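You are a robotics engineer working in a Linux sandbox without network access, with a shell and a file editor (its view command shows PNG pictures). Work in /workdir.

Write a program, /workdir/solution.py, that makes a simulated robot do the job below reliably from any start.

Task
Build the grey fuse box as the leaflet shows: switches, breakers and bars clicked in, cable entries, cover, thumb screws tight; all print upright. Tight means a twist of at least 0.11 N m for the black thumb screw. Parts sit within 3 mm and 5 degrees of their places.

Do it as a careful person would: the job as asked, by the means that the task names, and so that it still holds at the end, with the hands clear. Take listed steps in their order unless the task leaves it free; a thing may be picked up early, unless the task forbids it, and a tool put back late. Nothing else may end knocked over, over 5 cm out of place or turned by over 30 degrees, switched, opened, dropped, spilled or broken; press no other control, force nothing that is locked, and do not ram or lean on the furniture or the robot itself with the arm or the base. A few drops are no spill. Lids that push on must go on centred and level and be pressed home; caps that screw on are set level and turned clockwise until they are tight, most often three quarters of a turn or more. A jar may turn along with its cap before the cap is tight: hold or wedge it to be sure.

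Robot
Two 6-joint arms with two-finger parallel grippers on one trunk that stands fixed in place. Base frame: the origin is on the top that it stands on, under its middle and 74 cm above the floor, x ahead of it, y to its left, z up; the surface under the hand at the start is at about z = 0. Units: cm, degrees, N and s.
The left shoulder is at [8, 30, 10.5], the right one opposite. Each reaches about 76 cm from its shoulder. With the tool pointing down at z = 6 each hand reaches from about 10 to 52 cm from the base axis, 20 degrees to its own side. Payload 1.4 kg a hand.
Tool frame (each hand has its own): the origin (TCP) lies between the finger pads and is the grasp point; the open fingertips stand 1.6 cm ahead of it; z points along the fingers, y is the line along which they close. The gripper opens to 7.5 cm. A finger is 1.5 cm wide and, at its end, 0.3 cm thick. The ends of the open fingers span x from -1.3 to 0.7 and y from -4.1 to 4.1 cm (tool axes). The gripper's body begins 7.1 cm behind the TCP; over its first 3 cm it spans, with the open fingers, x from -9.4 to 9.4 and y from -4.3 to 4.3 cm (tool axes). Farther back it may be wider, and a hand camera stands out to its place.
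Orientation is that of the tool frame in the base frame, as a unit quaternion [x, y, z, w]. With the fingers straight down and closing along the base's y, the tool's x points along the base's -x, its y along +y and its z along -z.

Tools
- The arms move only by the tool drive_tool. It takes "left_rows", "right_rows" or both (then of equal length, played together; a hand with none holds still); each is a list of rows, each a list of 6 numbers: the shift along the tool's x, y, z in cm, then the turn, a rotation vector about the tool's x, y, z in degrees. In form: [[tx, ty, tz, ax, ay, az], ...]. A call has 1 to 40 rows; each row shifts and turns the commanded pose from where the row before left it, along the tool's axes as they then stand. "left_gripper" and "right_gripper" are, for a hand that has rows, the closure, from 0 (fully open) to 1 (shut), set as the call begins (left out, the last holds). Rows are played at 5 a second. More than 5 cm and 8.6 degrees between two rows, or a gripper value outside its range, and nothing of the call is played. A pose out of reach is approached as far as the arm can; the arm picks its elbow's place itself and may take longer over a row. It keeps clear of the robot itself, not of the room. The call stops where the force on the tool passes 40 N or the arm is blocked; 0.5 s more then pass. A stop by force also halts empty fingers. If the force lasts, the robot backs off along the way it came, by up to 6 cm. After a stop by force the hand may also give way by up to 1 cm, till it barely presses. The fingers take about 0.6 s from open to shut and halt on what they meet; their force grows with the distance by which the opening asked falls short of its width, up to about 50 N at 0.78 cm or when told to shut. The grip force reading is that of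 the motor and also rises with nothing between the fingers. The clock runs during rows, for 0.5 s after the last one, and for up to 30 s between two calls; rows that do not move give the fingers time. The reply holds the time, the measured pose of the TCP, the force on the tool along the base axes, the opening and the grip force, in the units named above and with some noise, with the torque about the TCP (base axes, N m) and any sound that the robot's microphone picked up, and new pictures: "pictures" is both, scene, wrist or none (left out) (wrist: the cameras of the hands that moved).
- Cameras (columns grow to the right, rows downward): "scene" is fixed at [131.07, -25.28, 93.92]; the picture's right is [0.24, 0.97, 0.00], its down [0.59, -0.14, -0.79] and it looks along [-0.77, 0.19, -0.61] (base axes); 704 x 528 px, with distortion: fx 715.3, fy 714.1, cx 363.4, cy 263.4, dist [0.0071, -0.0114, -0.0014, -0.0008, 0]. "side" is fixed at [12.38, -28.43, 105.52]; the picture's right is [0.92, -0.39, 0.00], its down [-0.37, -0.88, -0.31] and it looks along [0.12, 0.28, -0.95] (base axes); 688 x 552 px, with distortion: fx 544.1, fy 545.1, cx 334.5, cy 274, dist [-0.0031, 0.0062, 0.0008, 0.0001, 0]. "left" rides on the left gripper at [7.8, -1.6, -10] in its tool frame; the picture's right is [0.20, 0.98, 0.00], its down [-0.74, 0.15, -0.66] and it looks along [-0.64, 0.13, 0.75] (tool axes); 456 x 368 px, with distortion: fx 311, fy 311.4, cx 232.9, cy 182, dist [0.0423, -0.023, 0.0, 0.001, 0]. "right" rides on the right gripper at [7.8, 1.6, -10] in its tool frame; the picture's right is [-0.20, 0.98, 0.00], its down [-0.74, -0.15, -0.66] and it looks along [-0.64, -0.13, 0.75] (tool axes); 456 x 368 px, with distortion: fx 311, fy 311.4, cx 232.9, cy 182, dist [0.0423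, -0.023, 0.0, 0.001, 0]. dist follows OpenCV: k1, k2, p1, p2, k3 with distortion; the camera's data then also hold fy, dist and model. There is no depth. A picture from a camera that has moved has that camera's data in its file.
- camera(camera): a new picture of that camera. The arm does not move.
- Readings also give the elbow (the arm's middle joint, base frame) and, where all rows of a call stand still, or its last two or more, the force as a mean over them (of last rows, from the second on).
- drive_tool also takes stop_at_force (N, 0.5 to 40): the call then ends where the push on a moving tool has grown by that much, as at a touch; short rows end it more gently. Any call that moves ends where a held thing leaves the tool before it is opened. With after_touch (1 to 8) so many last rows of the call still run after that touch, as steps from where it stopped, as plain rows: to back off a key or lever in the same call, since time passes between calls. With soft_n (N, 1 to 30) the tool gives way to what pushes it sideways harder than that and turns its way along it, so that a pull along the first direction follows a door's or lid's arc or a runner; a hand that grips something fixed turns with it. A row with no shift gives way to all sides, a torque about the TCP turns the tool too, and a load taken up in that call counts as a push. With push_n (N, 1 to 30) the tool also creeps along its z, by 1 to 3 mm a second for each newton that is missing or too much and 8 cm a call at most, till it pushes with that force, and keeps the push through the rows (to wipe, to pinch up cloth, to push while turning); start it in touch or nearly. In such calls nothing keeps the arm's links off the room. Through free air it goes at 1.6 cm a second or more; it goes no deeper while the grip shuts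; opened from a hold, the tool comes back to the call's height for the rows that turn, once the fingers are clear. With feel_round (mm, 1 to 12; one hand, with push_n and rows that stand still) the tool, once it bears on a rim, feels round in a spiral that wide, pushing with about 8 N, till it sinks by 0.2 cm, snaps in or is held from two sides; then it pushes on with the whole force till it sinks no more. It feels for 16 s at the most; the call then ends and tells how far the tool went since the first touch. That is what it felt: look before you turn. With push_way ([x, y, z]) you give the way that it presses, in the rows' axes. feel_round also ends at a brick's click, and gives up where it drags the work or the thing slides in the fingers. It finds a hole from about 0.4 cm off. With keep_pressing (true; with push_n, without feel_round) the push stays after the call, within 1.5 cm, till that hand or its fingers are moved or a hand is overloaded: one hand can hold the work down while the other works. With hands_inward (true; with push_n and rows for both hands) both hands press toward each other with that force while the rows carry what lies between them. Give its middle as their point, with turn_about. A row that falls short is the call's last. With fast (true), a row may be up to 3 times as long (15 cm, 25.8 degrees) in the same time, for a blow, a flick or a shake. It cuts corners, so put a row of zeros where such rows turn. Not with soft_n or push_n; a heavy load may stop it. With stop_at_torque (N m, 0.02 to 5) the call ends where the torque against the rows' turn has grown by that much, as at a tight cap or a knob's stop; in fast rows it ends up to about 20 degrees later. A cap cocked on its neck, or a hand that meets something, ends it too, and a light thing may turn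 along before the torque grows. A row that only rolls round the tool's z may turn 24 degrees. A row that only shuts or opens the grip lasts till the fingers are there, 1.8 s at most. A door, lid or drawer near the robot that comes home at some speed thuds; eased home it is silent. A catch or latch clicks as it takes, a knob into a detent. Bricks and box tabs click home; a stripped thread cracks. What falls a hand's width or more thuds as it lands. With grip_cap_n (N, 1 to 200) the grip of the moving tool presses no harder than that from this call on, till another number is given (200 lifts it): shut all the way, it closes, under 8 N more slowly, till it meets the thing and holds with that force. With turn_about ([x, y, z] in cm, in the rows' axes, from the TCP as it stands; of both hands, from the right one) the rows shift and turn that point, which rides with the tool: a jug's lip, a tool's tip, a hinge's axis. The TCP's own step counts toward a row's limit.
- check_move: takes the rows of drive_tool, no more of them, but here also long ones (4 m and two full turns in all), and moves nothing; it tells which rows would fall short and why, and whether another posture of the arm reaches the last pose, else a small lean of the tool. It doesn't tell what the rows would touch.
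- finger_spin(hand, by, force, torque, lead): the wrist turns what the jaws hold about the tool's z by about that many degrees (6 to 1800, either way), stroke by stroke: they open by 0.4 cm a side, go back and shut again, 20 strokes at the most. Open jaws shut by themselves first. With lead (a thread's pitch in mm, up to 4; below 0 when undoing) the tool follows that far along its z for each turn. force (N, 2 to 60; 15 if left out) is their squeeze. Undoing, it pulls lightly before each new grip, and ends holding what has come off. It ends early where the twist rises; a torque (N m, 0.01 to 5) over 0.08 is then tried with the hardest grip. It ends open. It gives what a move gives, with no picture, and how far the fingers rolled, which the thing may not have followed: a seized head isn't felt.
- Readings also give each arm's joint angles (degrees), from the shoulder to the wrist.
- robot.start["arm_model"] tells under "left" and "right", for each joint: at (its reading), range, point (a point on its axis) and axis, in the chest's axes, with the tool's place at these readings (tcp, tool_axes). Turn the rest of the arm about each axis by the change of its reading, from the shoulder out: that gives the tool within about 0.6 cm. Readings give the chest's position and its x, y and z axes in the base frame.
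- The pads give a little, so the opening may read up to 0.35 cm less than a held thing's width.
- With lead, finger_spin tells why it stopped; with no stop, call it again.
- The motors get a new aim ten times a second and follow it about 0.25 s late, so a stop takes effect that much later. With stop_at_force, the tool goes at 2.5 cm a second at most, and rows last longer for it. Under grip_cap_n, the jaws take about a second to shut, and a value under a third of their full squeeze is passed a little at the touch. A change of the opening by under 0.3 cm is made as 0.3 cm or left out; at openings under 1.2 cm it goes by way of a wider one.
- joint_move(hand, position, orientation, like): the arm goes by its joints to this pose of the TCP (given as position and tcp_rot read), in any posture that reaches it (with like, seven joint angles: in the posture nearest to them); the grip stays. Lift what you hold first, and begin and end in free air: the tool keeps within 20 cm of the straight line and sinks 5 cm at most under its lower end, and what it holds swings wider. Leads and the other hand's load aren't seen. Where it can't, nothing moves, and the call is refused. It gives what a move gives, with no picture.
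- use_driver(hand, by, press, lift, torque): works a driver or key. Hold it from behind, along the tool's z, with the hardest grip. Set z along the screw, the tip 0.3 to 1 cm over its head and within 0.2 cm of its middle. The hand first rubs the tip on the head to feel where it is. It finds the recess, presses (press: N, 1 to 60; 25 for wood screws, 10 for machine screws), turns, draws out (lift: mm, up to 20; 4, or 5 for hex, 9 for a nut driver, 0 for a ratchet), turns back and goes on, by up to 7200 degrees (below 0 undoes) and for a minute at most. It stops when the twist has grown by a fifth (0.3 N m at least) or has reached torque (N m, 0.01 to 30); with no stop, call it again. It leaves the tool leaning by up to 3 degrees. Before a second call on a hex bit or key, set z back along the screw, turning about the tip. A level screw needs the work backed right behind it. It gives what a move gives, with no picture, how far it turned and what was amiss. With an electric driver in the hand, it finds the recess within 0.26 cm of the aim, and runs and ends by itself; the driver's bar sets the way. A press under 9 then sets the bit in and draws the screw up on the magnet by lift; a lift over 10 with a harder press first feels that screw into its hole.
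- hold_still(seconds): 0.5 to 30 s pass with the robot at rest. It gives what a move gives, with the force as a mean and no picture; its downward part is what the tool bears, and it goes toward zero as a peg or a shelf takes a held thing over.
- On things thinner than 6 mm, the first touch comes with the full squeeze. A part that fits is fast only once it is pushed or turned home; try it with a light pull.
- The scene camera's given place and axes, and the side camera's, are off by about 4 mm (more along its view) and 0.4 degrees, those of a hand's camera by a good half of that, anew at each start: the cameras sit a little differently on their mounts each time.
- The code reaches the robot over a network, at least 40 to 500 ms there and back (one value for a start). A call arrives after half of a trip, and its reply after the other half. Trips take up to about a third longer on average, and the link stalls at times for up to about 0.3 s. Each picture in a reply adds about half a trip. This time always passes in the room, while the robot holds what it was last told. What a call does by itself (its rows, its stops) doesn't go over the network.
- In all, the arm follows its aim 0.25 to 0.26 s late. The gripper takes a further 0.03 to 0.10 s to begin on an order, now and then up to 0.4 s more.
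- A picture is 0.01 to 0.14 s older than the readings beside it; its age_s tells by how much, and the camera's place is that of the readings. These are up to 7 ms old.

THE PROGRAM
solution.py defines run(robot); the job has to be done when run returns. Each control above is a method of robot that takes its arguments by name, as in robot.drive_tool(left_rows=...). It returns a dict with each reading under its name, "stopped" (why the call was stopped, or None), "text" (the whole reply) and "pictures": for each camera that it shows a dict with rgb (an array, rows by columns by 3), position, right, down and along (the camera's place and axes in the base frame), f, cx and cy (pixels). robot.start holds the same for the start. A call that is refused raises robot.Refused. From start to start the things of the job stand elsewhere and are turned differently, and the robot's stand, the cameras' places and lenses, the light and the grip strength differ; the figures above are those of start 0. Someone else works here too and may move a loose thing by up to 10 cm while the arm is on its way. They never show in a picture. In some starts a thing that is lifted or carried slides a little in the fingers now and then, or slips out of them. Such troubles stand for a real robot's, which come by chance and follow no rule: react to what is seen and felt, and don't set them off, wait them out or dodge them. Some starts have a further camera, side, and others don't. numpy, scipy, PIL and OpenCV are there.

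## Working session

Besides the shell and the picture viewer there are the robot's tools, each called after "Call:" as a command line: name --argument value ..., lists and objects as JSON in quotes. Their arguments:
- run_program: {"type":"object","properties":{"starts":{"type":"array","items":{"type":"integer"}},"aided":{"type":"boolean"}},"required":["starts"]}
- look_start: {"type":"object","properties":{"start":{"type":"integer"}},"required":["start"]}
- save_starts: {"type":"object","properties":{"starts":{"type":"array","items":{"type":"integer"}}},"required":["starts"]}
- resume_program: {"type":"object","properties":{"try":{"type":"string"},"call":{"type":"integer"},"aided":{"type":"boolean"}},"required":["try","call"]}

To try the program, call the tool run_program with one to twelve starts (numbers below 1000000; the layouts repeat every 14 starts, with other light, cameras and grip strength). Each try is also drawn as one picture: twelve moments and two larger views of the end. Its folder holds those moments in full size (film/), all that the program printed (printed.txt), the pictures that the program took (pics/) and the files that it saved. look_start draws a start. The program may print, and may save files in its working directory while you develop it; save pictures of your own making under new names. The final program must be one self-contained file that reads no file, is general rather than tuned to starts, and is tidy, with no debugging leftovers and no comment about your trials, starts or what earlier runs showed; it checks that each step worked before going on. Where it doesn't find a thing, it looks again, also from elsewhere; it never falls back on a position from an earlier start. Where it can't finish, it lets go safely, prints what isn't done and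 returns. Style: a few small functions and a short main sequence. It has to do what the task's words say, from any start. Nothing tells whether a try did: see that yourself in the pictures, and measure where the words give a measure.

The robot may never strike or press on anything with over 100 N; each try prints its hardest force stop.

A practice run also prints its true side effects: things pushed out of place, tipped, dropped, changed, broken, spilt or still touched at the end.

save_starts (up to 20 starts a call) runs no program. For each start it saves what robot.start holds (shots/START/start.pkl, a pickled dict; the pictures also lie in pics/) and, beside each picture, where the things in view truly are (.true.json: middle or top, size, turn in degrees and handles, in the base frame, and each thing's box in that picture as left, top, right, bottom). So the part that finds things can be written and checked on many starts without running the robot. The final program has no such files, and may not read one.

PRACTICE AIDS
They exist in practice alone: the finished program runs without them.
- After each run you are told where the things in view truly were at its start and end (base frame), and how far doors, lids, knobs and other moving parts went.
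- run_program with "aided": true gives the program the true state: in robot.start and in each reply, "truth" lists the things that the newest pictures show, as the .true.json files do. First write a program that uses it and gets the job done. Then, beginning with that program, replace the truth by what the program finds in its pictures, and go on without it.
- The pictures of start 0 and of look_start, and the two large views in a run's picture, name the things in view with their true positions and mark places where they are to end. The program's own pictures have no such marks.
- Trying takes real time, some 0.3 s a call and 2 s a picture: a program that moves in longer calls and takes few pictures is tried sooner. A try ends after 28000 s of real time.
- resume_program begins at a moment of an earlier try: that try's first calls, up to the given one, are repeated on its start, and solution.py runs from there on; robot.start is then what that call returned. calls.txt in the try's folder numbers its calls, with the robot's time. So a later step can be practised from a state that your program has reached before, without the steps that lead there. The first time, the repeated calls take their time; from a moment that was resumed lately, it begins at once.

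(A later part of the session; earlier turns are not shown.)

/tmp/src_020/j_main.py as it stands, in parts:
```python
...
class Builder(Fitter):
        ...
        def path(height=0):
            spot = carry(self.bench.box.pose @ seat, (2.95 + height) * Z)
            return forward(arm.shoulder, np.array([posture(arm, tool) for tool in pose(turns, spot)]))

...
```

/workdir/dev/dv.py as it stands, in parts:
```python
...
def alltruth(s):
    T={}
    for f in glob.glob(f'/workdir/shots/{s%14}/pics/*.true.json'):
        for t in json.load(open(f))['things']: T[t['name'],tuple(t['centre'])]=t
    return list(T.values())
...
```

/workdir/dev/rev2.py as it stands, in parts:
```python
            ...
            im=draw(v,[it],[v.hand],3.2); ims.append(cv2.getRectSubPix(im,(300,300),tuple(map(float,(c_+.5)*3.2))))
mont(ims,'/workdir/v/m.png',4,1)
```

Call:
run_program --starts '[378,379,380,381,382,383,384,385,386,387,388,389]' --aided false

```text
start 378: the program ran to its end; ended at 2026 s after 2173 calls; force stops 1, the hardest at 46 N; side effects: none; picture: runs/025_start378/film.png
truly, at the start (base frame, cm): black cable entry middle [23.1, 1.9, 2.6], turned -69.0 degrees; black cable entry middle [15.4, -36.7, 1.4], turned -146.0 degrees; white fuse box cover middle [39.5, -26.0, 3.3], turned -90.0 degrees; red main switch middle [41.5, 23.6, 5.0], turned -90.0 degrees; black trip switch middle [51.7, 19.1, 2.6], turned 0.0 degrees; blue circuit breaker middle [28.5, 15.6, 5.0], turned -90.0 degrees; blue circuit breaker middle [28.5, 25.2, 5.0], turned -90.0 degrees; blue circuit breaker middle [28.5, 30.0, 5.0], turned -90.0 degrees; yellow circuit breaker middle [28.5, 20.4, 5.0], turned -90.0 degrees; yellow circuit breaker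 middle [28.5, 34.8, 5.0], turned -90.0 degrees; blue neutral bar middle [41.5, 29.6, 2.5], turned 0.0 degrees; green earth bar middle [41.0, 36.2, 1.9], turned -169.0 degrees; black thumb screw middle [6.9, 2.1, 1.3], turned 126.0 degrees; black thumb screw middle [20.3, -18.5, 1.9], turned -6.0 degrees; grey fuse box middle [36.0, 0.0, 4.2], turned -90.0 degrees; fuse box kit board middle [36.0, 0.0, 1.5], turned -90.0 degrees
truly, at the end (base frame, cm): black cable entry middle [26.5, 5.0, 3.4], turned -92.0 degrees; black cable entry middle [26.2, -3.1, 3.4], turned -92.0 degrees; white fuse box cover middle [35.7, 0.5, 6.9], turned -92.0 degrees; red main switch middle [35.9, 6.8, 5.7], turned -93.0 degrees; black trip switch middle [35.8, 3.2, 5.7], turned -93.0 degrees; blue circuit breaker middle [35.6, -1.3, 5.7], turned -92.0 degrees; blue circuit breaker middle [35.7, 0.5, 5.7], turned -92.0 degrees; blue circuit breaker middle [35.5, -3.1, 5.7], turned -92.0 degrees; yellow circuit breaker middle [35.5, -4.9, 5.7], turned -92.0 degrees; yellow circuit breaker middle [35.3, -6.7, 5.7], turned -92.0 degrees; blue neutral bar middle [42.6, 6.0, 2.9], turned -93.0 degrees; green earth bar middle [42.2, -2.5, 2.9], turned 88.0 degrees; black thumb screw middle [42.3, -9.3, 7.5], turned 6.0 degrees; black thumb screw middle [29.1, 10.3, 7.5], turned 157.0 degrees; grey fuse box middle [35.7, 0.5, 4.2], turned -92.0 degrees; fuse box kit board middle [36.0, 0.0, 1.5], turned -90.0 degrees
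truly, parts that move: white mailer tuck flap turns from 90 (shut) to 0 (open) degrees: -0 at the start, -0 to -0 on the way, -0 at the end; white mailer left lid wing turns from 90 (shut) to 0 (open) degrees: 0 at the start, 0 to 0 on the way, 0 at the end
Mounted a switch.
Mounted a switch.
Mounted a breaker.
Mounted a breaker.
Mounted a breaker.
Mounted a breaker.
Mounted a breaker.
Mounted a neutral bar.
Trouble: the fuse box is not where it was
Mounted a earth bar.
Mounted a cable entry.
Mounted a cable entry.
Mounted a cover.
Trouble: the hand is too near the robot's body
Mounted a thumb screw.
Mounted a thumb screw.

start 379: the program ran to its end; ended at 1796 s after 1529 calls; force stops 0; side effects: none; picture: runs/025_start379/film.png
truly, at the start (base frame, cm): black cable entry middle [22.5, -6.0, 2.6], turned -13.0 degrees; black cable entry middle [16.6, -5.3, 1.4], turned 131.0 degrees; white fuse box cover middle [39.5, -26.0, 3.3], turned -90.0 degrees; red main switch middle [41.5, 23.6, 5.0], turned -90.0 degrees; black trip switch middle [41.5, 16.6, 5.0], turned -90.0 degrees; blue circuit breaker middle [28.5, 15.6, 5.0], turned -90.0 degrees; blue circuit breaker middle [28.5, 25.2, 5.0], turned -90.0 degrees; blue circuit breaker middle [28.5, 30.0, 5.0], turned -90.0 degrees; yellow circuit breaker middle [28.5, 20.4, 5.0], turned -90.0 degrees; yellow circuit breaker middle [28.5, 34.8, 5.0], turned -90.0 degrees; blue neutral bar middle [49.7, 24.1, 1.9], turned -125.0 degrees; green earth bar middle [49.9, 33.3, 1.9], turned 3.0 degrees; black thumb screw middle [13.6, -12.1, 1.3], turned 14.0 degrees; black thumb screw middle [20.5, -24.2, 1.9], turned 28.0 degrees; grey fuse box middle [36.0, 0.0, 4.2], turned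 -90.0 degrees; fuse box kit board middle [36.0, 0.0, 1.5], turned -90.0 degrees
truly, at the end (base frame, cm): black cable entry middle [26.6, 4.2, 3.4], turned -90.0 degrees; black cable entry middle [26.6, -4.0, 3.4], turned 90.0 degrees; white fuse box cover middle [36.0, 0.1, 6.9], turned -90.0 degrees; red main switch middle [36.0, 6.4, 5.7], turned -90.0 degrees; black trip switch middle [36.0, 2.8, 5.7], turned -90.0 degrees; blue circuit breaker middle [36.0, 0.1, 5.7], turned -90.0 degrees; blue circuit breaker middle [36.0, -1.7, 5.7], turned -90.0 degrees; blue circuit breaker middle [36.0, -3.5, 5.7], turned -90.0 degrees; yellow circuit breaker middle [35.9, -5.3, 5.7], turned -90.0 degrees; yellow circuit breaker middle [35.9, -7.1, 5.7], turned -90.0 degrees; blue neutral bar middle [42.7, 5.9, 2.9], turned -91.0 degrees; green earth bar middle [42.7, -2.7, 2.9], turned 89.0 degrees; black thumb screw middle [29.0, 9.6, 7.5], turned 156.0 degrees; black thumb screw middle [42.9, -9.4, 7.5], turned -164.0 degrees; fuse box kit board middle [36.0, 0.0, 1.5], turned -90.0 degrees; grey fuse box middle [36.0, 0.1, 4.2], turned -90.0 degrees
Mounted a switch.
Mounted a switch.
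Mounted a breaker.
Mounted a breaker.
Mounted a breaker.
Mounted a breaker.
Mounted a breaker.
Mounted a neutral bar.
Mounted a earth bar.
Mounted a cable entry.
Mounted a cable entry.
Mounted a cover.
Mounted a thumb screw.
Mounted a thumb screw.

start 380: the program ran to its end; ended at 2072 s after 2297 calls; force stops 1, the hardest at 40 N; side effects: none; picture: runs/025_start380/film.png
truly, at the start (base frame, cm): black cable entry middle [18.5, 1.6, 1.4], turned 136.0 degrees; black cable entry middle [19.8, -28.9, 1.4], turned 60.0 degrees; white fuse box cover middle [45.0, -27.1, 3.2], turned 92.0 degrees; red main switch middle [41.5, 23.6, 5.0], turned -90.0 degrees; black trip switch middle [38.2, 17.9, 3.0], turned 118.0 degrees; blue circuit breaker middle [28.5, 15.6, 5.0], turned -90.0 degrees; blue circuit breaker middle [28.5, 25.2, 5.0], turned -90.0 degrees; blue circuit breaker middle [28.5, 30.0, 5.0], turned -90.0 degrees; yellow circuit breaker middle [28.5, 20.4, 5.0], turned -90.0 degrees; yellow circuit breaker middle [28.5, 34.8, 5.0], turned -90.0 degrees; blue neutral bar middle [51.3, 29.4, 0.7], turned 90.0 degrees; green earth bar middle [39.5, 34.6, 1.9], turned -33.0 degrees; black thumb screw middle [17.3, -15.7, 1.3], turned -33.0 degrees; black thumb screw middle [19.6, -17.3, 1.3], turned 158.0 degrees; grey fuse box middle [36.0, 0.0, 4.2], turned -90.0 degrees; fuse box kit board middle [36.0, 0.0, 1.5], turned -90.0 degrees
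truly, at the end (base frame, cm): black cable entry middle [26.7, 4.1, 3.4], turned 90.0 degrees; black cable entry middle [26.6, -4.0, 3.4], turned 90.0 degrees; white fuse box cover middle [36.1, 0.1, 6.9], turned -90.0 degrees; red main switch middle [36.0, 6.3, 5.7], turned -90.0 degrees; black trip switch middle [36.0, 2.7, 5.7], turned -90.0 degrees; blue circuit breaker middle [36.1, 0.0, 5.7], turned -90.0 degrees; blue circuit breaker middle [36.1, -1.8, 5.7], turned -90.0 degrees; blue circuit breaker middle [36.1, -3.6, 5.7], turned -90.0 degrees; yellow circuit breaker middle [36.1, -5.4, 5.7], turned -90.0 degrees; yellow circuit breaker middle [36.1, -7.2, 5.7], turned -90.0 degrees; blue neutral bar middle [42.7, 5.9, 2.9], turned -90.0 degrees; green earth bar middle [42.8, -2.7, 2.9], turned 90.0 degrees; black thumb screw middle [43.1, -9.4, 7.5], turned -11.0 degrees; black thumb screw middle [29.0, 9.5, 7.5], turned -11.0 degrees; fuse box kit board middle [36.0, 0.0, 1.5], turned -90.0 degrees; grey fuse box middle [36.0, 0.0, 4.2], turned -90.0 degrees
Mounted a switch.
Trouble: no switch is to be found
Mounted a switch.
Mounted a breaker.
Mounted a breaker.
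Mounted a breaker.
Mounted a breaker.
Mounted a breaker.
Mounted a neutral bar.
Mounted a earth bar.
Mounted a cable entry.
Mounted a cable entry.
Trouble: a part slipped from the fingers
Mounted a cover.
Mounted a thumb screw.
Mounted a thumb screw.

start 381: the program ran to its end; ended at 2840 s after 2664 calls; force stops 0; side effects: none; picture: runs/025_start381/film.png
truly, at the start (base frame, cm): black cable entry middle [13.3, -24.9, 1.4], turned -87.0 degrees; black cable entry middle [11.6, 12.5, 1.4], turned -116.0 degrees; white fuse box cover middle [34.5, -21.0, 3.3], turned -90.0 degrees; red main switch middle [36.5, 28.6, 5.0], turned -90.0 degrees; black trip switch middle [36.5, 21.6, 5.0], turned -90.0 degrees; blue circuit breaker middle [23.5, 20.6, 5.0], turned -90.0 degrees; blue circuit breaker middle [23.5, 30.2, 5.0], turned -90.0 degrees; blue circuit breaker middle [23.5, 35.0, 5.0], turned -90.0 degrees; yellow circuit breaker middle [23.5, 25.4, 5.0], turned -90.0 degrees; yellow circuit breaker middle [23.5, 39.8, 5.0], turned -90.0 degrees; blue neutral bar middle [44.8, 36.1, 1.9], turned 54.0 degrees; green earth bar middle [34.8, 42.8, 1.9], turned 168.0 degrees; black thumb screw middle [15.3, -19.6, 1.6], turned -9.0 degrees; black thumb screw middle [13.3, 0.1, 0.9], turned -32.0 degrees; grey fuse box middle [31.0, 5.0, 4.2], turned -90.0 degrees; fuse box kit board middle [31.0, 5.0, 1.5], turned -90.0 degrees
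truly, at the end (base frame, cm): black cable entry middle [21.5, 1.1, 3.4], turned 90.0 degrees; black cable entry middle [21.5, 9.1, 3.4], turned -89.0 degrees; white fuse box cover middle [31.0, 5.2, 6.9], turned -90.0 degrees; red main switch middle [30.9, 11.5, 5.7], turned -90.0 degrees; black trip switch middle [30.9, 7.9, 5.7], turned -90.0 degrees; blue circuit breaker middle [30.9, 3.4, 5.7], turned -90.0 degrees; blue circuit breaker middle [30.9, 1.6, 5.7], turned -90.0 degrees; blue circuit breaker middle [30.8, 5.2, 5.7], turned -90.0 degrees; yellow circuit breaker middle [30.9, -0.2, 5.7], turned -90.0 degrees; yellow circuit breaker middle [30.9, -2.0, 5.7], turned -90.0 degrees; blue neutral bar middle [37.6, 11.0, 2.9], turned -89.0 degrees; green earth bar middle [37.6, 2.4, 2.9], turned 90.0 degrees; black thumb screw middle [37.9, -4.3, 7.5], turned 111.0 degrees; black thumb screw middle [23.9, 14.6, 7.5], turned 167.0 degrees; grey fuse box middle [30.9, 5.2, 4.2], turned -90.0 degrees; fuse box kit board middle [31.0, 5.0, 1.5], turned -90.0 degrees
truly, parts that move: white mailer left front ear turns from 90 (shut) to 0 (open) degrees: -0 at the start, -0 to -0 on the way, -0 at the end
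Mounted a switch.
Mounted a switch.
Mounted a breaker.
Mounted a breaker.
Mounted a breaker.
Mounted a breaker.
Mounted a breaker.
Mounted a neutral bar.
Trouble: no way to take the earth bar to its place
Mounted a earth bar.
Mounted a cable entry.
Trouble: the hand is too near the robot's body
Trouble: the hand is too near the robot's body
Mounted a cable entry.
Trouble: the fuse box is not where it was
Mounted a cover.
Mounted a thumb screw.
Trouble: the thumb screw is not rightly in the fingers
Mounted a thumb screw.

start 382: the program ran to its end; ended at 6834 s after 7786 calls; force stops 0; side effects: none; picture: runs/025_start382/film.png
truly, at the start (base frame, cm): black cable entry middle [16.5, -11.6, 1.4], turned -12.0 degrees; black cable entry middle [19.2, -5.7, 1.4], turned 122.0 degrees; white fuse box cover middle [41.2, -25.4, 3.3], turned 85.0 degrees; red main switch middle [41.5, 23.6, 5.0], turned -90.0 degrees; black trip switch middle [39.4, 17.2, 3.0], turned -99.0 degrees; blue circuit breaker middle [28.5, 15.6, 5.0], turned -90.0 degrees; blue circuit breaker middle [28.5, 25.2, 5.0], turned -90.0 degrees; blue circuit breaker middle [28.5, 30.0, 5.0], turned -90.0 degrees; yellow circuit breaker middle [28.5, 20.4, 5.0], turned -90.0 degrees; yellow circuit breaker middle [28.5, 34.8, 5.0], turned -90.0 degrees; blue neutral bar middle [41.5, 29.6, 2.5], turned 0.0 degrees; green earth bar middle [40.4, 33.7, 1.9], turned -155.0 degrees; black thumb screw middle [20.3, -26.7, 1.6], turned 178.0 degrees; black thumb screw middle [15.1, -32.6, 0.9], turned 55.0 degrees; grey fuse box middle [36.0, 0.0, 4.2], turned -90.0 degrees; fuse box kit board middle [36.0, 0.0, 1.5], turned -90.0 degrees
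truly, at the end (base frame, cm): black cable entry middle [27.5, 3.9, 3.4], turned -87.0 degrees; black cable entry middle [27.9, -4.2, 3.4], turned 91.0 degrees; white fuse box cover middle [37.1, 0.4, 6.9], turned -87.0 degrees; red main switch middle [36.8, 6.5, 5.7], turned -87.0 degrees; black trip switch middle [37.0, 2.9, 5.7], turned -87.0 degrees; blue circuit breaker middle [37.1, 0.2, 5.7], turned -87.0 degrees; blue circuit breaker middle [37.1, -1.6, 5.7], turned -87.0 degrees; blue circuit breaker middle [37.3, -3.4, 5.7], turned -87.0 degrees; yellow circuit breaker middle [37.4, -5.2, 5.7], turned -87.0 degrees; yellow circuit breaker middle [37.5, -7.0, 5.7], turned -87.0 degrees; blue neutral bar middle [43.5, 6.3, 2.9], turned -88.0 degrees; green earth bar middle [43.9, -2.2, 2.9], turned 93.0 degrees; black thumb screw middle [28.2, 19.0, 2.1], turned 28.0 degrees; black thumb screw middle [29.7, 9.4, 7.5], turned -86.0 degrees; grey fuse box middle [37.1, 0.2, 4.2], turned -87.0 degrees; fuse box kit board middle [36.3, 0.1, 1.5], turned -90.0 degrees
Mounted a switch.
Trouble: the switch has moved
Trouble: the hand is too near the robot's body
Trouble: no switch is to be found
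Trouble: the switch is not rightly in the fingers
Mounted a switch.
Mounted a breaker.
Mounted a breaker.
Mounted a breaker.
Mounted a breaker.
Mounted a breaker.
Mounted a neutral bar.
Mounted a earth bar.
Mounted a cable entry.
Mounted a cable entry.
Trouble: the cover is not rightly in the fingers
Mounted a cover.
Mounted a thumb screw.
Trouble: the thumb screw does not go in
Trouble: the thumb screw does not go in
Trouble: the thumb screw does not go in
Trouble: the thumb screw does not go in
Trouble: the thumb screw does not go in
Trouble: the thumb screw has moved
Trouble: the thumb screw does not go in
Trouble: the thumb screw does not go in
Trouble: the thumb screw does not go in
Trouble: the thumb screw does not go in
Trouble: the thumb screw does not go in
Trouble: the thumb screw does not go in
Trouble: the thumb screw does not go in
Trouble: the thumb screw does not go in
Trouble: the thumb screw does not go in
Trouble: the thumb screw does not go in
Trouble: no way to take the thumb screw to its place
Trouble: the thumb screw does not go in
Gave up: the thumb screw could not be mounted. Not done: thumb screw.

start 383: the program ran to its end; ended at 2356 s after 2194 calls; force stops 1, the hardest at 41 N; side effects: none; picture: runs/025_start383/film.png
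truly, at the start (base frame, cm): black cable entry middle [20.1, 8.5, 0.7], turned -97.0 degrees; black cable entry middle [19.4, -30.3, 1.4], turned -55.0 degrees; white fuse box cover middle [41.5, -26.1, 3.3], turned -168.0 degrees; red main switch middle [41.5, 23.6, 5.0], turned -90.0 degrees; black trip switch middle [41.5, 16.6, 5.0], turned -90.0 degrees; blue circuit breaker middle [28.5, 15.6, 5.0], turned -90.0 degrees; blue circuit breaker middle [28.5, 25.2, 5.0], turned -90.0 degrees; blue circuit breaker middle [28.5, 30.0, 5.0], turned -90.0 degrees; yellow circuit breaker middle [28.5, 20.4, 5.0], turned -90.0 degrees; yellow circuit breaker middle [28.5, 34.8, 5.0], turned -90.0 degrees; blue neutral bar middle [48.0, 26.4, 1.9], turned 86.0 degrees; green earth bar middle [38.8, 36.5, 1.9], turned -38.0 degrees; black thumb screw middle [24.4, -24.7, 2.5], turned 125.0 degrees; black thumb screw middle [19.7, -2.8, 1.3], turned 39.0 degrees; grey fuse box middle [36.0, 0.0, 4.2], turned -90.0 degrees; fuse box kit board middle [36.0, 0.0, 1.5], turned -90.0 degrees
truly, at the end (base frame, cm): black cable entry middle [26.6, -4.0, 3.4], turned 90.0 degrees; black cable entry middle [26.5, 4.0, 3.4], turned 90.0 degrees; white fuse box cover middle [36.0, 0.1, 6.9], turned -90.0 degrees; red main switch middle [35.9, 6.4, 5.7], turned -90.0 degrees; black trip switch middle [35.9, 2.8, 5.7], turned -90.0 degrees; blue circuit breaker middle [35.9, 0.1, 5.7], turned -90.0 degrees; blue circuit breaker middle [35.9, -1.7, 5.7], turned -90.0 degrees; blue circuit breaker middle [35.9, -3.5, 5.7], turned -90.0 degrees; yellow circuit breaker middle [35.9, -5.3, 5.7], turned -90.0 degrees; yellow circuit breaker middle [35.9, -7.1, 5.7], turned -90.0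 degrees; blue neutral bar middle [42.6, 5.9, 2.9], turned 90.0 degrees; green earth bar middle [42.6, -2.7, 2.9], turned -90.0 degrees; black thumb screw middle [28.9, 9.6, 7.5], turned -111.0 degrees; black thumb screw middle [42.9, -9.4, 7.5], turned 169.0 degrees; fuse box kit board middle [36.0, 0.0, 1.5], turned -90.0 degrees; grey fuse box middle [35.9, 0.1, 4.2], turned -90.0 degrees
truly, parts that move: white mailer tuck flap turns from 90 (shut) to 0 (open) degrees: -0 at the start, -0 to -0 on the way, -0 at the end
Mounted a switch.
Mounted a switch.
Mounted a breaker.
Mounted a breaker.
Mounted a breaker.
Mounted a breaker.
Mounted a breaker.
Mounted a neutral bar.
Mounted a earth bar.
Trouble: the fingers met something beside the cable entry
Mounted a cable entry.
Mounted a cable entry.
Mounted a cover.
Mounted a thumb screw.
Mounted a thumb screw.

start 384: the program ran to its end; ended at 1977 s after 1922 calls; force stops 1, the hardest at 47 N; side effects: none; picture: runs/025_start384/film.png
truly, at the start (base frame, cm): black cable entry middle [17.9, 0.9, 1.4], turned 109.0 degrees; black cable entry middle [22.5, -13.9, 2.6], turned 157.0 degrees; white fuse box cover middle [41.9, -28.6, 3.3], turned -176.0 degrees; red main switch middle [41.5, 23.6, 5.0], turned -90.0 degrees; black trip switch middle [41.5, 16.6, 5.0], turned -90.0 degrees; blue circuit breaker middle [28.5, 15.6, 5.0], turned -90.0 degrees; blue circuit breaker middle [28.5, 25.2, 5.0], turned -90.0 degrees; blue circuit breaker middle [28.5, 30.0, 5.0], turned -90.0 degrees; yellow circuit breaker middle [28.5, 20.4, 5.0], turned -90.0 degrees; yellow circuit breaker middle [28.5, 34.8, 5.0], turned -90.0 degrees; blue neutral bar middle [38.8, 30.0,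 1.9], turned 28.0 degrees; green earth bar middle [46.8, 35.9, 1.9], turned 133.0 degrees; black thumb screw middle [17.9, -33.2, 0.9], turned 168.0 degrees; black thumb screw middle [16.8, -14.4, 1.3], turned 152.0 degrees; grey fuse box middle [36.0, 0.0, 4.2], turned -90.0 degrees; fuse box kit board middle [36.0, 0.0, 1.5], turned -90.0 degrees
truly, at the end (base frame, cm): black cable entry middle [26.6, 4.1, 3.4], turned 90.0 degrees; black cable entry middle [26.5, -4.1, 3.4], turned -90.0 degrees; white fuse box cover middle [35.9, -0.1, 6.9], turned -90.0 degrees; red main switch middle [35.9, 6.3, 5.7], turned -90.0 degrees; black trip switch middle [35.9, 2.7, 5.7], turned -90.0 degrees; blue circuit breaker middle [36.0, -1.8, 5.7], turned -90.0 degrees; blue circuit breaker middle [35.9, 0.0, 5.7], turned -90.0 degrees; blue circuit breaker middle [35.9, -3.6, 5.7], turned -90.0 degrees; yellow circuit breaker middle [35.9, -5.4, 5.7], turned -90.0 degrees; yellow circuit breaker middle [35.9, -7.2, 5.7], turned -90.0 degrees; blue neutral bar middle [42.6, 5.8, 2.9], turned -90.0 degrees; black thumb screw middle [42.9, -9.5, 7.5], turned -160.0 degrees; black thumb screw middle [28.9, 9.5, 7.5], turned -19.0 degrees; fuse box kit board middle [36.0, 0.0, 1.5], turned -90.0 degrees; grey fuse box middle [35.9, 0.0, 4.2], turned -90.0 degrees
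Mounted a switch.
Mounted a switch.
Mounted a breaker.
Mounted a breaker.
Mounted a breaker.
Mounted a breaker.
Mounted a breaker.
Mounted a neutral bar.
Trouble: the earth bar is not rightly in the fingers
Trouble: the earth bar is not rightly in the fingers
Mounted a earth bar.
Mounted a cable entry.
Mounted a cable entry.
Mounted a cover.
Mounted a thumb screw.
Mounted a thumb screw.

start 385: the program ran to its end; ended at 2399 s after 2166 calls; force stops 1, the hardest at 44 N; side effects: none; picture: runs/025_start385/film.png
truly, at the start (base frame, cm): black cable entry middle [20.4, -12.2, 2.0], turned -131.0 degrees; black cable entry middle [22.3, 2.8, 2.6], turned 41.0 degrees; white fuse box cover middle [39.5, -26.0, 3.3], turned -90.0 degrees; red main switch middle [51.7, 26.0, 2.6], turned 0.0 degrees; black trip switch middle [38.3, 16.9, 3.0], turned 114.0 degrees; blue circuit breaker middle [28.5, 15.6, 5.0], turned -90.0 degrees; blue circuit breaker middle [28.5, 25.2, 5.0], turned -90.0 degrees; blue circuit breaker middle [28.5, 30.0, 5.0], turned -90.0 degrees; yellow circuit breaker middle [28.5, 20.4, 5.0], turned -90.0 degrees; yellow circuit breaker middle [28.5, 34.8, 5.0], turned -90.0 degrees; blue neutral bar middle [39.1, 29.8, 1.9], turned 168.0 degrees; green earth bar middle [47.8, 35.5, 1.9], turned -164.0 degrees; black thumb screw middle [25.0, -24.8, 2.5], turned 48.0 degrees; black thumb screw middle [21.8, -19.9, 1.5], turned -170.0 degrees; fuse box leaflet middle [62.9, -9.1, 13.3], turned -88.0 degrees; grey fuse box middle [36.0, 0.0, 4.2], turned -90.0 degrees
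truly, at the end (base frame, cm): black cable entry middle [26.6, -4.0, 3.4], turned 90.0 degrees; black cable entry middle [26.5, 4.1, 3.4], turned 90.0 degrees; white fuse box cover middle [35.9, 0.2, 6.9], turned -90.0 degrees; red main switch middle [35.9, 6.4, 5.7], turned -90.0 degrees; black trip switch middle [35.9, 2.8, 5.7], turned -90.0 degrees; blue circuit breaker middle [36.0, 0.1, 5.7], turned -90.0 degrees; blue circuit breaker middle [36.0, -1.7, 5.7], turned -90.0 degrees; blue circuit breaker middle [36.0, -3.5, 5.7], turned -90.0 degrees; yellow circuit breaker middle [36.0, -5.3, 5.7], turned -90.0 degrees; yellow circuit breaker middle [36.0, -7.1, 5.7], turned -90.0 degrees; blue neutral bar middle [42.6, 5.9, 2.9], turned 89.0 degrees; green earth bar middle [42.6, -2.7, 2.9], turned 90.0 degrees; black thumb screw middle [28.9, 9.6, 7.5], turned -167.0 degrees; black thumb screw middle [43.0, -9.4, 7.5], turned 178.0 degrees; grey fuse box middle [35.9, 0.1, 4.2], turned -90.0 degrees; fuse box kit board middle [36.0, 0.0, 1.5], turned -90.0 degrees
Mounted a switch.
Mounted a switch.
Mounted a breaker.
Mounted a breaker.
Mounted a breaker.
Mounted a breaker.
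Mounted a breaker.
Mounted a neutral bar.
Mounted a earth bar.
Mounted a cable entry.
Mounted a cable entry.
Mounted a cover.
Mounted a thumb screw.
Mounted a thumb screw.

start 386: the program ran to its end; ended at 2576 s after 3249 calls; force stops 1, the hardest at 48 N; side effects: none; picture: runs/025_start386/film.png
truly, at the start (base frame, cm): black cable entry middle [19.7, -37.1, 1.4], turned 49.0 degrees; black cable entry middle [20.0, 7.1, 0.7], turned 72.0 degrees; white fuse box cover middle [39.5, -26.0, 3.3], turned -90.0 degrees; red main switch middle [41.5, 23.6, 5.0], turned -90.0 degrees; black trip switch middle [42.7, 17.7, 3.0], turned 114.0 degrees; blue circuit breaker middle [28.5, 15.6, 5.0], turned -90.0 degrees; blue circuit breaker middle [28.5, 25.2, 5.0], turned -90.0 degrees; blue circuit breaker middle [28.5, 30.0, 5.0], turned -90.0 degrees; yellow circuit breaker middle [28.5, 20.4, 5.0], turned -90.0 degrees; yellow circuit breaker middle [28.5, 34.8, 5.0], turned -90.0 degrees; blue neutral bar middle [51.7, 29.8, 1.5], turned 173.0 degrees; green earth bar middle [48.2, 34.4, 1.9], turned 179.0 degrees; black thumb screw middle [20.6, -23.8, 1.3], turned 126.0 degrees; black thumb screw middle [21.4, -29.3, 1.4], turned -39.0 degrees; grey fuse box middle [36.0, 0.0, 4.2], turned -90.0 degrees; fuse box kit board middle [36.0, 0.0, 1.5], turned -90.0 degrees
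truly, at the end (base frame, cm): black cable entry middle [26.6, -4.0, 3.4], turned 90.0 degrees; black cable entry middle [26.6, 4.1, 3.4], turned 90.0 degrees; white fuse box cover middle [36.0, 0.1, 6.9], turned -90.0 degrees; red main switch middle [36.0, 6.3, 5.7], turned -90.0 degrees; black trip switch middle [36.0, 2.7, 5.7], turned -90.0 degrees; blue circuit breaker middle [36.0, 0.0, 5.7], turned -90.0 degrees; blue circuit breaker middle [36.0, -1.8, 5.7], turned -90.0 degrees; blue circuit breaker middle [36.0, -3.6, 5.7], turned -90.0 degrees; yellow circuit breaker middle [35.9, -5.4, 5.7], turned -90.0 degrees; yellow circuit breaker middle [36.0, -7.2, 5.7], turned -90.0 degrees; blue neutral bar middle [42.7, 5.8, 2.9], turned -90.0 degrees; green earth bar middle [42.7, -2.8, 2.9], turned -90.0 degrees; black thumb screw middle [43.0, -9.5, 7.5], turned -10.0 degrees; black thumb screw middle [29.0, 9.5, 7.5], turned 70.0 degrees; fuse box kit board middle [36.0, 0.0, 1.5], turned -90.0 degrees; grey fuse box middle [36.0, 0.0, 4.2], turned -90.0 degrees
truly, parts that move: white mailer tuck flap turns from 90 (shut) to 0 (open) degrees: -0 at the start, -0 to -0 on the way, -0 at the end
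Mounted a switch.
Mounted a switch.
Mounted a breaker.
Mounted a breaker.
Mounted a breaker.
Mounted a breaker.
Mounted a breaker.
Trouble: the neutral bar is not rightly in the fingers
Mounted a neutral bar.
Trouble: the earth bar does not go in
Trouble: no earth bar is to be found
Trouble: the fingers met something beside the earth bar
Trouble: no way to take the earth bar to its place
Mounted a earth bar.
Mounted a cable entry.
Mounted a cable entry.
Mounted a cover.
Mounted a thumb screw.
Mounted a thumb screw.

start 387: the program ran to its end; ended at 2203 s after 2076 calls; force stops 0; side effects: none; picture: runs/025_start387/film.png
truly, at the start (base frame, cm): black cable entry middle [18.9, -6.6, 1.4], turned -5.0 degrees; black cable entry middle [17.2, -28.9, 1.4], turned 144.0 degrees; white fuse box cover middle [39.5, -21.0, 3.3], turned -90.0 degrees; red main switch middle [51.9, 27.5, 2.5], turned 0.0 degrees; black trip switch middle [51.3, 16.9, 2.7], turned 0.0 degrees; blue circuit breaker middle [28.5, 20.6, 5.0], turned -90.0 degrees; blue circuit breaker middle [28.5, 30.2, 5.0], turned -90.0 degrees; blue circuit breaker middle [28.5, 35.0, 5.0], turned -90.0 degrees; yellow circuit breaker middle [28.5, 25.4, 5.0], turned -90.0 degrees; yellow circuit breaker middle [28.5, 39.8, 5.0], turned -90.0 degrees; blue neutral bar middle [45.3, 35.1, 1.9], turned -24.0 degrees; green earth bar middle [36.4, 40.6, 1.9], turned -106.0 degrees; black thumb screw middle [20.0, -8.8, 1.3], turned 42.0 degrees; black thumb screw middle [25.7, -16.0, 2.5], turned -117.0 degrees; grey fuse box middle [36.0, 5.0, 4.2], turned -90.0 degrees; fuse box kit board middle [36.0, 5.0, 1.5], turned -90.0 degrees
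truly, at the end (base frame, cm): black cable entry middle [26.7, 9.1, 3.4], turned 90.0 degrees; black cable entry middle [26.6, 1.0, 3.4], turned -90.0 degrees; white fuse box cover middle [36.0, 5.0, 6.9], turned -91.0 degrees; red main switch middle [36.1, 11.3, 5.7], turned -90.0 degrees; black trip switch middle [36.1, 7.7, 5.7], turned -91.0 degrees; blue circuit breaker middle [36.0, 5.0, 5.7], turned -90.0 degrees; blue circuit breaker middle [36.1, 1.4, 5.7], turned -90.0 degrees; blue circuit breaker middle [36.0, 3.2, 5.7], turned -90.0 degrees; yellow circuit breaker middle [36.0, -0.4, 5.7], turned -90.0 degrees; yellow circuit breaker middle [36.0, -2.2, 5.7], turned -90.0 degrees; blue neutral bar middle [42.8, 10.7, 2.9], turned -91.0 degrees; green earth bar middle [42.7, 2.1, 2.9], turned -90.0 degrees; black thumb screw middle [43.0, -4.6, 7.5], turned -154.0 degrees; black thumb screw middle [29.1, 14.5, 7.5], turned -151.0 degrees; grey fuse box middle [36.1, 5.0, 4.2], turned -90.0 degrees; fuse box kit board middle [36.0, 5.0, 1.5], turned -90.0 degrees
Mounted a switch.
Trouble: a part slipped from the fingers
Mounted a switch.
Mounted a breaker.
Mounted a breaker.
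Mounted a breaker.
Mounted a breaker.
Mounted a breaker.
Mounted a neutral bar.
Mounted a earth bar.
Mounted a cable entry.
Mounted a cable entry.
Mounted a cover.
Mounted a thumb screw.
Mounted a thumb screw.

start 388: the program ran to its end; ended at 3209 s after 2660 calls; force stops 0; side effects: none; picture: runs/025_start388/film.png
truly, at the start (base frame, cm): black cable entry middle [19.2, -31.1, 0.7], turned -64.0 degrees; black cable entry middle [16.1, -23.7, 1.4], turned 19.0 degrees; white fuse box cover middle [39.5, -26.0, 3.3], turned -90.0 degrees; red main switch middle [41.5, 23.6, 5.0], turned -90.0 degrees; black trip switch middle [51.3, 2.5, 2.7], turned 0.0 degrees; blue circuit breaker middle [28.5, 15.6, 5.0], turned -90.0 degrees; blue circuit breaker middle [28.5, 25.2, 5.0], turned -90.0 degrees; blue circuit breaker middle [28.5, 30.0, 5.0], turned -90.0 degrees; yellow circuit breaker middle [28.5, 20.4, 5.0], turned -90.0 degrees; yellow circuit breaker middle [28.5, 34.8, 5.0], turned -90.0 degrees; blue neutral bar middle [48.9, 27.1, 1.9], turned -112.0 degrees; green earth bar middle [48.1, 36.5, 1.9], turned 172.0 degrees; black thumb screw middle [18.0, -3.4, 1.3], turned -81.0 degrees; black thumb screw middle [15.5, -20.4, 0.9], turned 20.0 degrees; fuse box kit board middle [36.0, 0.0, 1.5], turned -90.0 degrees; grey fuse box middle [36.0, 0.0, 4.2], turned -90.0 degrees
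truly, at the end (base frame, cm): black cable entry middle [26.6, 4.1, 3.4], turned 90.0 degrees; black cable entry middle [26.6, -4.0, 3.4], turned 90.0 degrees; white fuse box cover middle [36.1, 0.1, 6.9], turned -90.0 degrees; red main switch middle [36.0, 6.4, 5.7], turned -90.0 degrees; black trip switch middle [36.0, 2.8, 5.7], turned -90.0 degrees; blue circuit breaker middle [36.0, -1.7, 5.7], turned -90.0 degrees; blue circuit breaker middle [36.0, 0.1, 5.7], turned -90.0 degrees; blue circuit breaker middle [36.0, -3.5, 5.7], turned -90.0 degrees; yellow circuit breaker middle [36.0, -7.1, 5.7], turned -90.0 degrees; yellow circuit breaker middle [36.0, -5.3, 5.7], turned -90.0 degrees; blue neutral bar middle [42.7, 5.8, 2.9], turned -91.0 degrees; green earth bar middle [42.7, -2.8, 2.9], turned -90.0 degrees; black thumb screw middle [29.0, 9.6, 7.5], turned -125.0 degrees; black thumb screw middle [43.0, -9.5, 7.5], turned -176.0 degrees; fuse box kit board middle [36.0, 0.0, 1.5], turned -90.0 degrees; grey fuse box middle [36.0, 0.1, 4.2], turned -90.0 degrees
truly, parts that move: white mailer tuck flap turns from 90 (shut) to 0 (open) degrees: -0 at the start, -0 to -0 on the way, -0 at the end
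Mounted a switch.
Trouble: a part slipped from the fingers
Trouble: the switch is not rightly in the fingers
Mounted a switch.
Mounted a breaker.
Mounted a breaker.
Mounted a breaker.
Mounted a breaker.
Mounted a breaker.
Mounted a neutral bar.
Mounted a earth bar.
Trouble: the hand is too near the robot's body
Mounted a cable entry.
Trouble: the fingers met something beside the cable entry
Mounted a cable entry.
Mounted a cover.
Trouble: the screw does not lie in the fingers as it seemed
Mounted a thumb screw.
Trouble: the hand is too near the robot's body
Mounted a thumb screw.

start 389: the program ran to its end; ended at 2113 s after 2239 calls; force stops 1, the hardest at 40 N; side effects: none; picture: runs/025_start389/film.png
truly, at the start (base frame, cm): black cable entry middle [18.2, 14.6, 1.4], turned 55.0 degrees; black cable entry middle [15.7, -37.5, 1.4], turned -50.0 degrees; white fuse box cover middle [39.5, -26.0, 3.3], turned -90.0 degrees; red main switch middle [41.5, 23.6, 5.0], turned -90.0 degrees; black trip switch middle [51.6, 16.7, 2.6], turned 0.0 degrees; blue circuit breaker middle [28.5, 15.6, 5.0], turned -90.0 degrees; blue circuit breaker middle [28.5, 25.2, 5.0], turned -90.0 degrees; blue circuit breaker middle [28.5, 30.0, 5.0], turned -90.0 degrees; yellow circuit breaker middle [28.5, 20.4, 5.0], turned -90.0 degrees; yellow circuit breaker middle [28.5, 34.8, 5.0], turned -90.0 degrees; blue neutral bar middle [46.8, 29.5, 1.9], turned -24.0 degrees; green earth bar middle [38.6, 37.0, 1.9], turned 137.0 degrees; black thumb screw middle [24.7, -16.8, 2.5], turned 34.0 degrees; black thumb screw middle [21.3, -15.2, 1.4], turned -42.0 degrees; grey fuse box middle [36.0, 0.0, 4.2], turned -90.0 degrees; fuse box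 kit board middle [36.0, 0.0, 1.5], turned -90.0 degrees
truly, at the end (base frame, cm): black cable entry middle [26.6, -4.1, 3.4], turned 90.0 degrees; black cable entry middle [26.5, 4.1, 3.4], turned 90.0 degrees; white fuse box cover middle [36.0, 0.0, 6.9], turned -89.0 degrees; red main switch middle [35.9, 6.4, 5.7], turned -90.0 degrees; black trip switch middle [35.9, 2.8, 5.7], turned -90.0 degrees; blue circuit breaker middle [36.0, 0.1, 5.7], turned -90.0 degrees; blue circuit breaker middle [36.0, -1.7, 5.7], turned -90.0 degrees; blue circuit breaker middle [36.0, -3.5, 5.7], turned -90.0 degrees; yellow circuit breaker middle [36.1, -5.3, 5.7], turned -90.0 degrees; yellow circuit breaker middle [36.0, -7.1, 5.7], turned -90.0 degrees; blue neutral bar middle [42.6, 5.9, 2.9], turned -90.0 degrees; green earth bar middle [42.7, -2.7, 2.9], turned 91.0 degrees; black thumb screw middle [43.0, -9.4, 7.5], turned -164.0 degrees; black thumb screw middle [28.9, 9.5, 7.5], turned 102.0 degrees; fuse box kit board middle [36.0, 0.0, 1.5], turned -90.0 degrees; grey fuse box middle [36.0, 0.1, 4.2], turned -90.0 degrees
truly, parts that move: white mailer tuck flap turns from 90 (shut) to 0 (open) degrees: -0 at the start, -0 to -0 on the way, -0 at the end
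Mounted a switch.
Mounted a switch.
Mounted a breaker.
Mounted a breaker.
Mounted a breaker.
Mounted a breaker.
Mounted a breaker.
Mounted a neutral bar.
Trouble: the earth bar is not rightly in the fingers
Trouble: the earth bar is not rightly in the fingers
Trouble: the earth bar is not rightly in the fingers
Mounted a earth bar.
Mounted a cable entry.
Mounted a cable entry.
Mounted a cover.
Mounted a thumb screw.
Mounted a thumb screw.
```

```bash
cd /workdir; cp solution.py dev/solution_025.py; ls runs/025_start384/ runs/025_start384/film; ls runs/025_start384/pics | wc -l; ls runs/025_start384/pics | tail -4; for s in 368 369 370 371 372 373 374 375 376 377; do echo -n "$s: "; grep -B60 "DONE cable" runs/024_start$s/log.txt | awk '/fit black cable entry/{l=$NF} /DONE cable/{printf "%s ", l}'; echo -n " | "; done; echo; grep -h "passed its limit" runs/024_start*/log.txt | sed -E 's/ +/ /g' | cut -c1-200
```

```text
runs/025_start384/:
calls.txt
film
film.png
pics
printed.txt
solution.py

runs/025_start384/film:
00_0s.png
01_48s.png
02_121s.png
03_190s.png
04_305s.png
05_465s.png
06_710s.png
07_875s.png
08_1078s.png
09_1333s.png
10_1650s.png
11_1977s.png
410
968_left.json
968_left.png
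971_left.json
971_left.png
368: t0 t0  | 369: t0 t0  | 370: t0 t0  | 371: t0 t0  | 372: t180 t0  | 373: t0 t0  | 374:  | 375: t0 t0  | 376: t0 t0  | 377: t0 t0  | 
 #455 617s l15 [13.16 -5.24 14.43] {'stop_at_force': 34} at [36.14 -1.46 9.08] F [ 0.1 -0.9 2.8] w 4.44 heard: snap stopped in row 9 (left hand): the force on the tool passed its limit at 52 N (the re
 #407 468s l15 [13.65 -6.29 16.19] {'stop_at_force': 34} at [35.76 -6.71 9.51] F [ 0.6 -0.1 4.7] w 4.44 heard: snap stopped in row 9 (left hand): the force on the tool passed its limit at 47 N (the re
 #391 403s l15 [12.89 -5.68 15.52] {'stop_at_force': 34} at [36.17 -4.06 9.18] F [ 2.4 -1.6 4.4] w 4.42 heard: snap stopped in row 9 (left hand): the force on the tool passed its limit at 47 N (the re
 #449 466s l15 [13.39 -5.49 16.16] {'stop_at_force': 34} at [36.16 -5.59 9.2 ] F [0. 0.5 3. ] w 4.45 heard: snap stopped in row 8 (left hand): the force on the tool passed its limit at 51 N (the readi
 #504 531s l15 [12.99 -4.84 17.27] {'stop_at_force': 34} at [36.13 -7.61 9.33] F [ 0.7 -0.8 3.4] w 4.42 heard: snap stopped in row 10 (left hand): the force on the tool passed its limit at 48 N (the r
 #2533 2423s l21 [16.34 21.82 1.69] at [29.25 25.52 7.12] F [-4.4 -3.6 -1.1] w 1.32 heard: pop stopped in row 21 (left hand): the force on the tool passed its limit at 45 N (the readings are from afte
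 #566 503s l15 [12.21 -3.56 16.24] {'stop_at_force': 34} at [36.05 -4.42 9.01] F [ 2.4 -1.4 6.1] w 4.44 heard: snap stopped in row 9 (left hand): the force on the tool passed its limit at 52 N (the re
 #1893 1524s l3 [0. 0. 0.] {'grip_cap_n': 200, 'left_gripper': 0.4933333333333334} at [28.89 10.75 9.4 ] F [-1.1 1.9 -0.9] w 3.81 stopped in row 3 (left hand): the force on the tool passed its limit a
```

View /workdir/runs/025_start384/film.png

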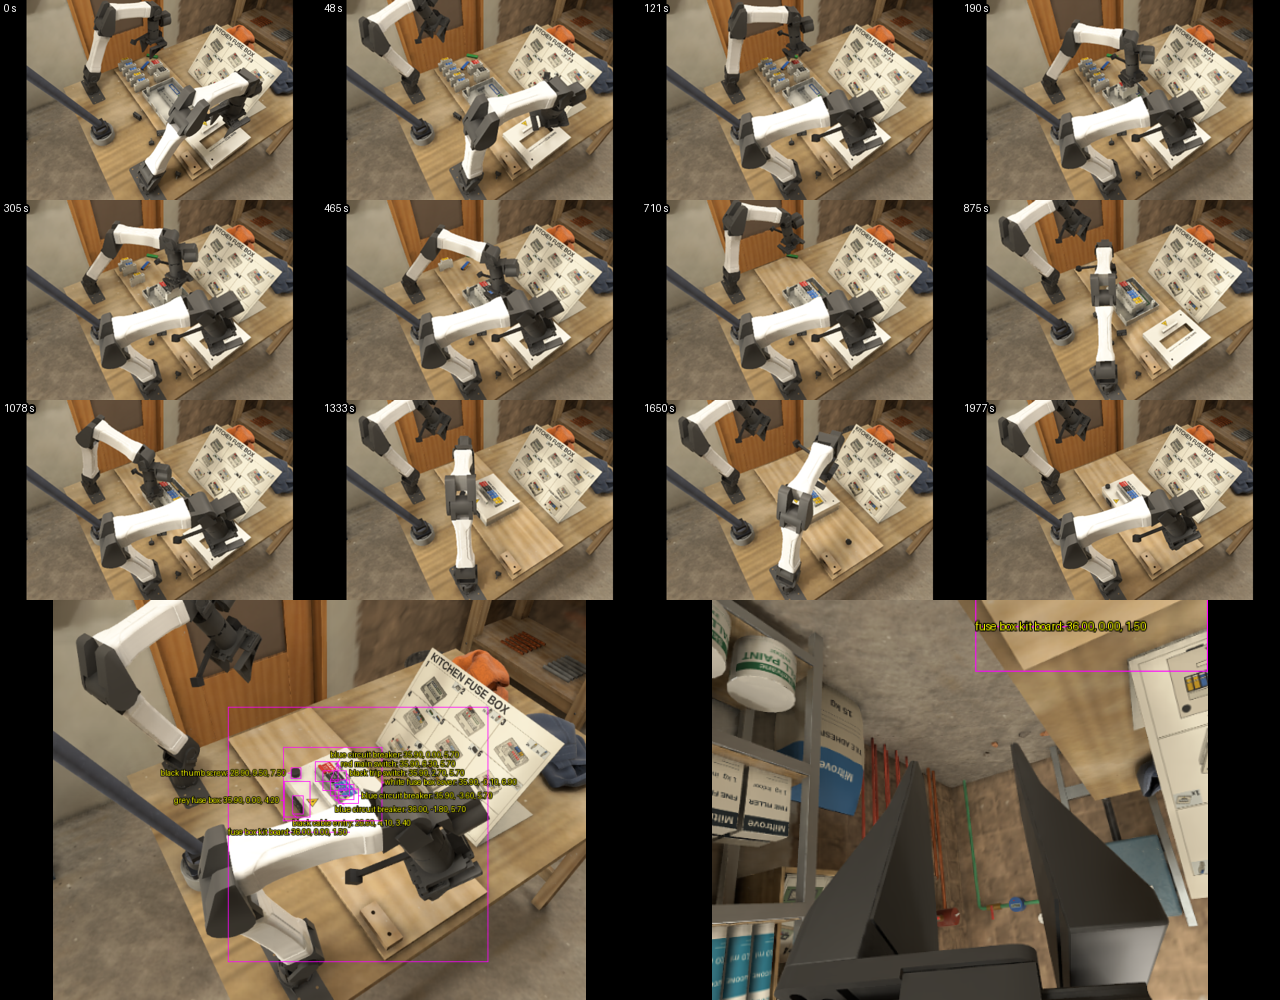

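```bash
cd /workdir; cat > dev/pp.py <<'E'
"""pp.py run_start n1 n2 ... | a:b:step : montage of program pictures"""
import sys,glob,cv2,numpy as np,os
d='/workdir/runs/'+sys.argv[1].replace('_','_start')+'/pics/'; F={}
for f in glob.glob(d+'*.png'):
    if 'left' in f or 'right' in f: F[int(os.path.basename(f).split('_')[0])]=f
ns=[]
for a in sys.argv[2:]:
    if ':' in a: x=list(map(int,a.split(':')))+[1]; ns+=[n for n in sorted(F) if x[0]<=n<=x[1]][::x[2]]
    else: ns.append(int(a))
S=float(os.environ.get('S',.56)); C=int(os.environ.get('C',5)); ims=[]
for n in ns:
    im=cv2.resize(cv2.imread(F[n]),None,fx=S,fy=S,interpolation=cv2.INTER_AREA if S<1 else cv2.INTER_CUBIC); im=np.uint8(255*(im/255)**float(os.environ.get('G',.8))); cv2.putText(im,'%d%s'%(n,F[n].split('_')[-1][0]),(3,14),0,.5,(0,255,255),1); ims.append(im)
ims+=[0*ims[0]]*(-len(ims)%C)
cv2.imwrite('/workdir/v/m.png',np.vstack([np.hstack(ims[i:i+C]) for i in range(0,len(ims),C)])); print(len(ns))
E
awk '$2>870 && $2<1120 && $4=="camera"{printf "%s(%d) ",$1,$2}' runs/025_start384/calls.txt; echo; dev/py - <<'E'
from data import *
for s in range(14):
    try: print(s,[(t['centre'],t['yaw'],t['tilt']) for t in alltruth(s) if 'entry' in t['name']])
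    except Exception as e: print(s,e)
E
ls shots; cat runs/025_start384/pics/968_left.json | head -c 600
```

```text
1150(873) 1160(885) 1164(892) 1167(894) 1222(918) 1228(923) 1238(934) 1242(944) 1245(946) 1327(970) 1332(974) 1338(980) 1341(990) 1346(994) 1351(1000) 1364(1021) 1367(1026) 1370(1031) 1374(1045) 1379(1049) 1385(1054) 1388(1063) 1393(1069) 1406(1082) 1413(1092) 1417(1099) 1421(1110) 1424(1112) 
0 [([23.1, 1.9, 2.6], -69.0, 0), ([15.4, -36.7, 1.4], -146.0, 0)]
1 [([22.5, -6.0, 2.6], -13.0, 0), ([16.6, -5.3, 1.4], 131.0, 0)]
2 [([18.5, 1.6, 1.4], 136.0, 0), ([19.8, -28.9, 1.4], 60.0, 0)]
3 [([13.3, -24.9, 1.4], -87.0, 0), ([11.6, 12.5, 1.4], -116.0, 0)]
4 [([16.5, -11.6, 1.4], -12.0, 0), ([19.2, -5.7, 1.4], 122.0, 0)]
5 [([20.1, 8.5, 0.7], -97.0, 90), ([19.4, -30.3, 1.4], -55.0, 0)]
6 [([17.9, 0.9, 1.4], 109.0, 0), ([22.5, -13.9, 2.6], 157.0, 0)]
7 [([20.4, -12.2, 2.0], -131.0, 22), ([22.3, 2.8, 2.6], 41.0, 0)]
8 [([19.7, -37.1, 1.4], 49.0, 0), ([20.0, 7.1, 0.7], 72.0, 90)]
9 [([18.9, -6.6, 1.4], -5.0, 0), ([17.2, -28.9, 1.4], 144.0, 0)]
10 [([19.2, -31.1, 0.7], -64.0, 90), ([16.1, -23.7, 1.4], 19.0, 0)]
11 [([18.2, 14.6, 1.4], 55.0, 0), ([15.7, -37.5, 1.4], -50.0, 0)]
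12 [([18.5, -2.5, 1.4], -158.0, 0), ([20.4, -9.8, 2.1], 3.0, 21)]
13 [([15.6, 13.8, 2.1], -25.0, 22), ([14.1, -1.3, 1.4], 138.0, 0)]
0
1
10
11
12
13
2
3
4
5
6
7
8
9
{"position": [29.96, 32.82, 22.6], "right": [-0.4346, -0.8987, -0.0595], "down": [-0.8859, 0.4147, 0.2078], "along": [-0.1621, 0.1429, -0.9764], "f": 311.0, "cx": 232.9, "cy": 182.0, "fy": 311.4, "dist": [0.0423, -0.023, 0.0, 0.001, 0], "model": "radial", "age_s": 0.035}
```

```bash
cd /workdir; S=.9 C=3 dev/py dev/pp.py 025_384 1160 1242 1388 1406 1417 1421
```

```text
Traceback (most recent call last):
  File "/workdir/dev/pp.py", line 12, in <module>
    im=cv2.resize(cv2.imread(F[n]),None,fx=S,fy=S,interpolation=cv2.INTER_AREA if S<1 else cv2.INTER_CUBIC); im=np.uint8(255*(im/255)**float(os.environ.get('G',.8))); cv2.putText(im,'%d%s'%(n,F[n].split('_')[-1][0]),(3,14),0,.5,(0,255,255),1); ims.append(im)
                             ~^^^
KeyError: 1160
```

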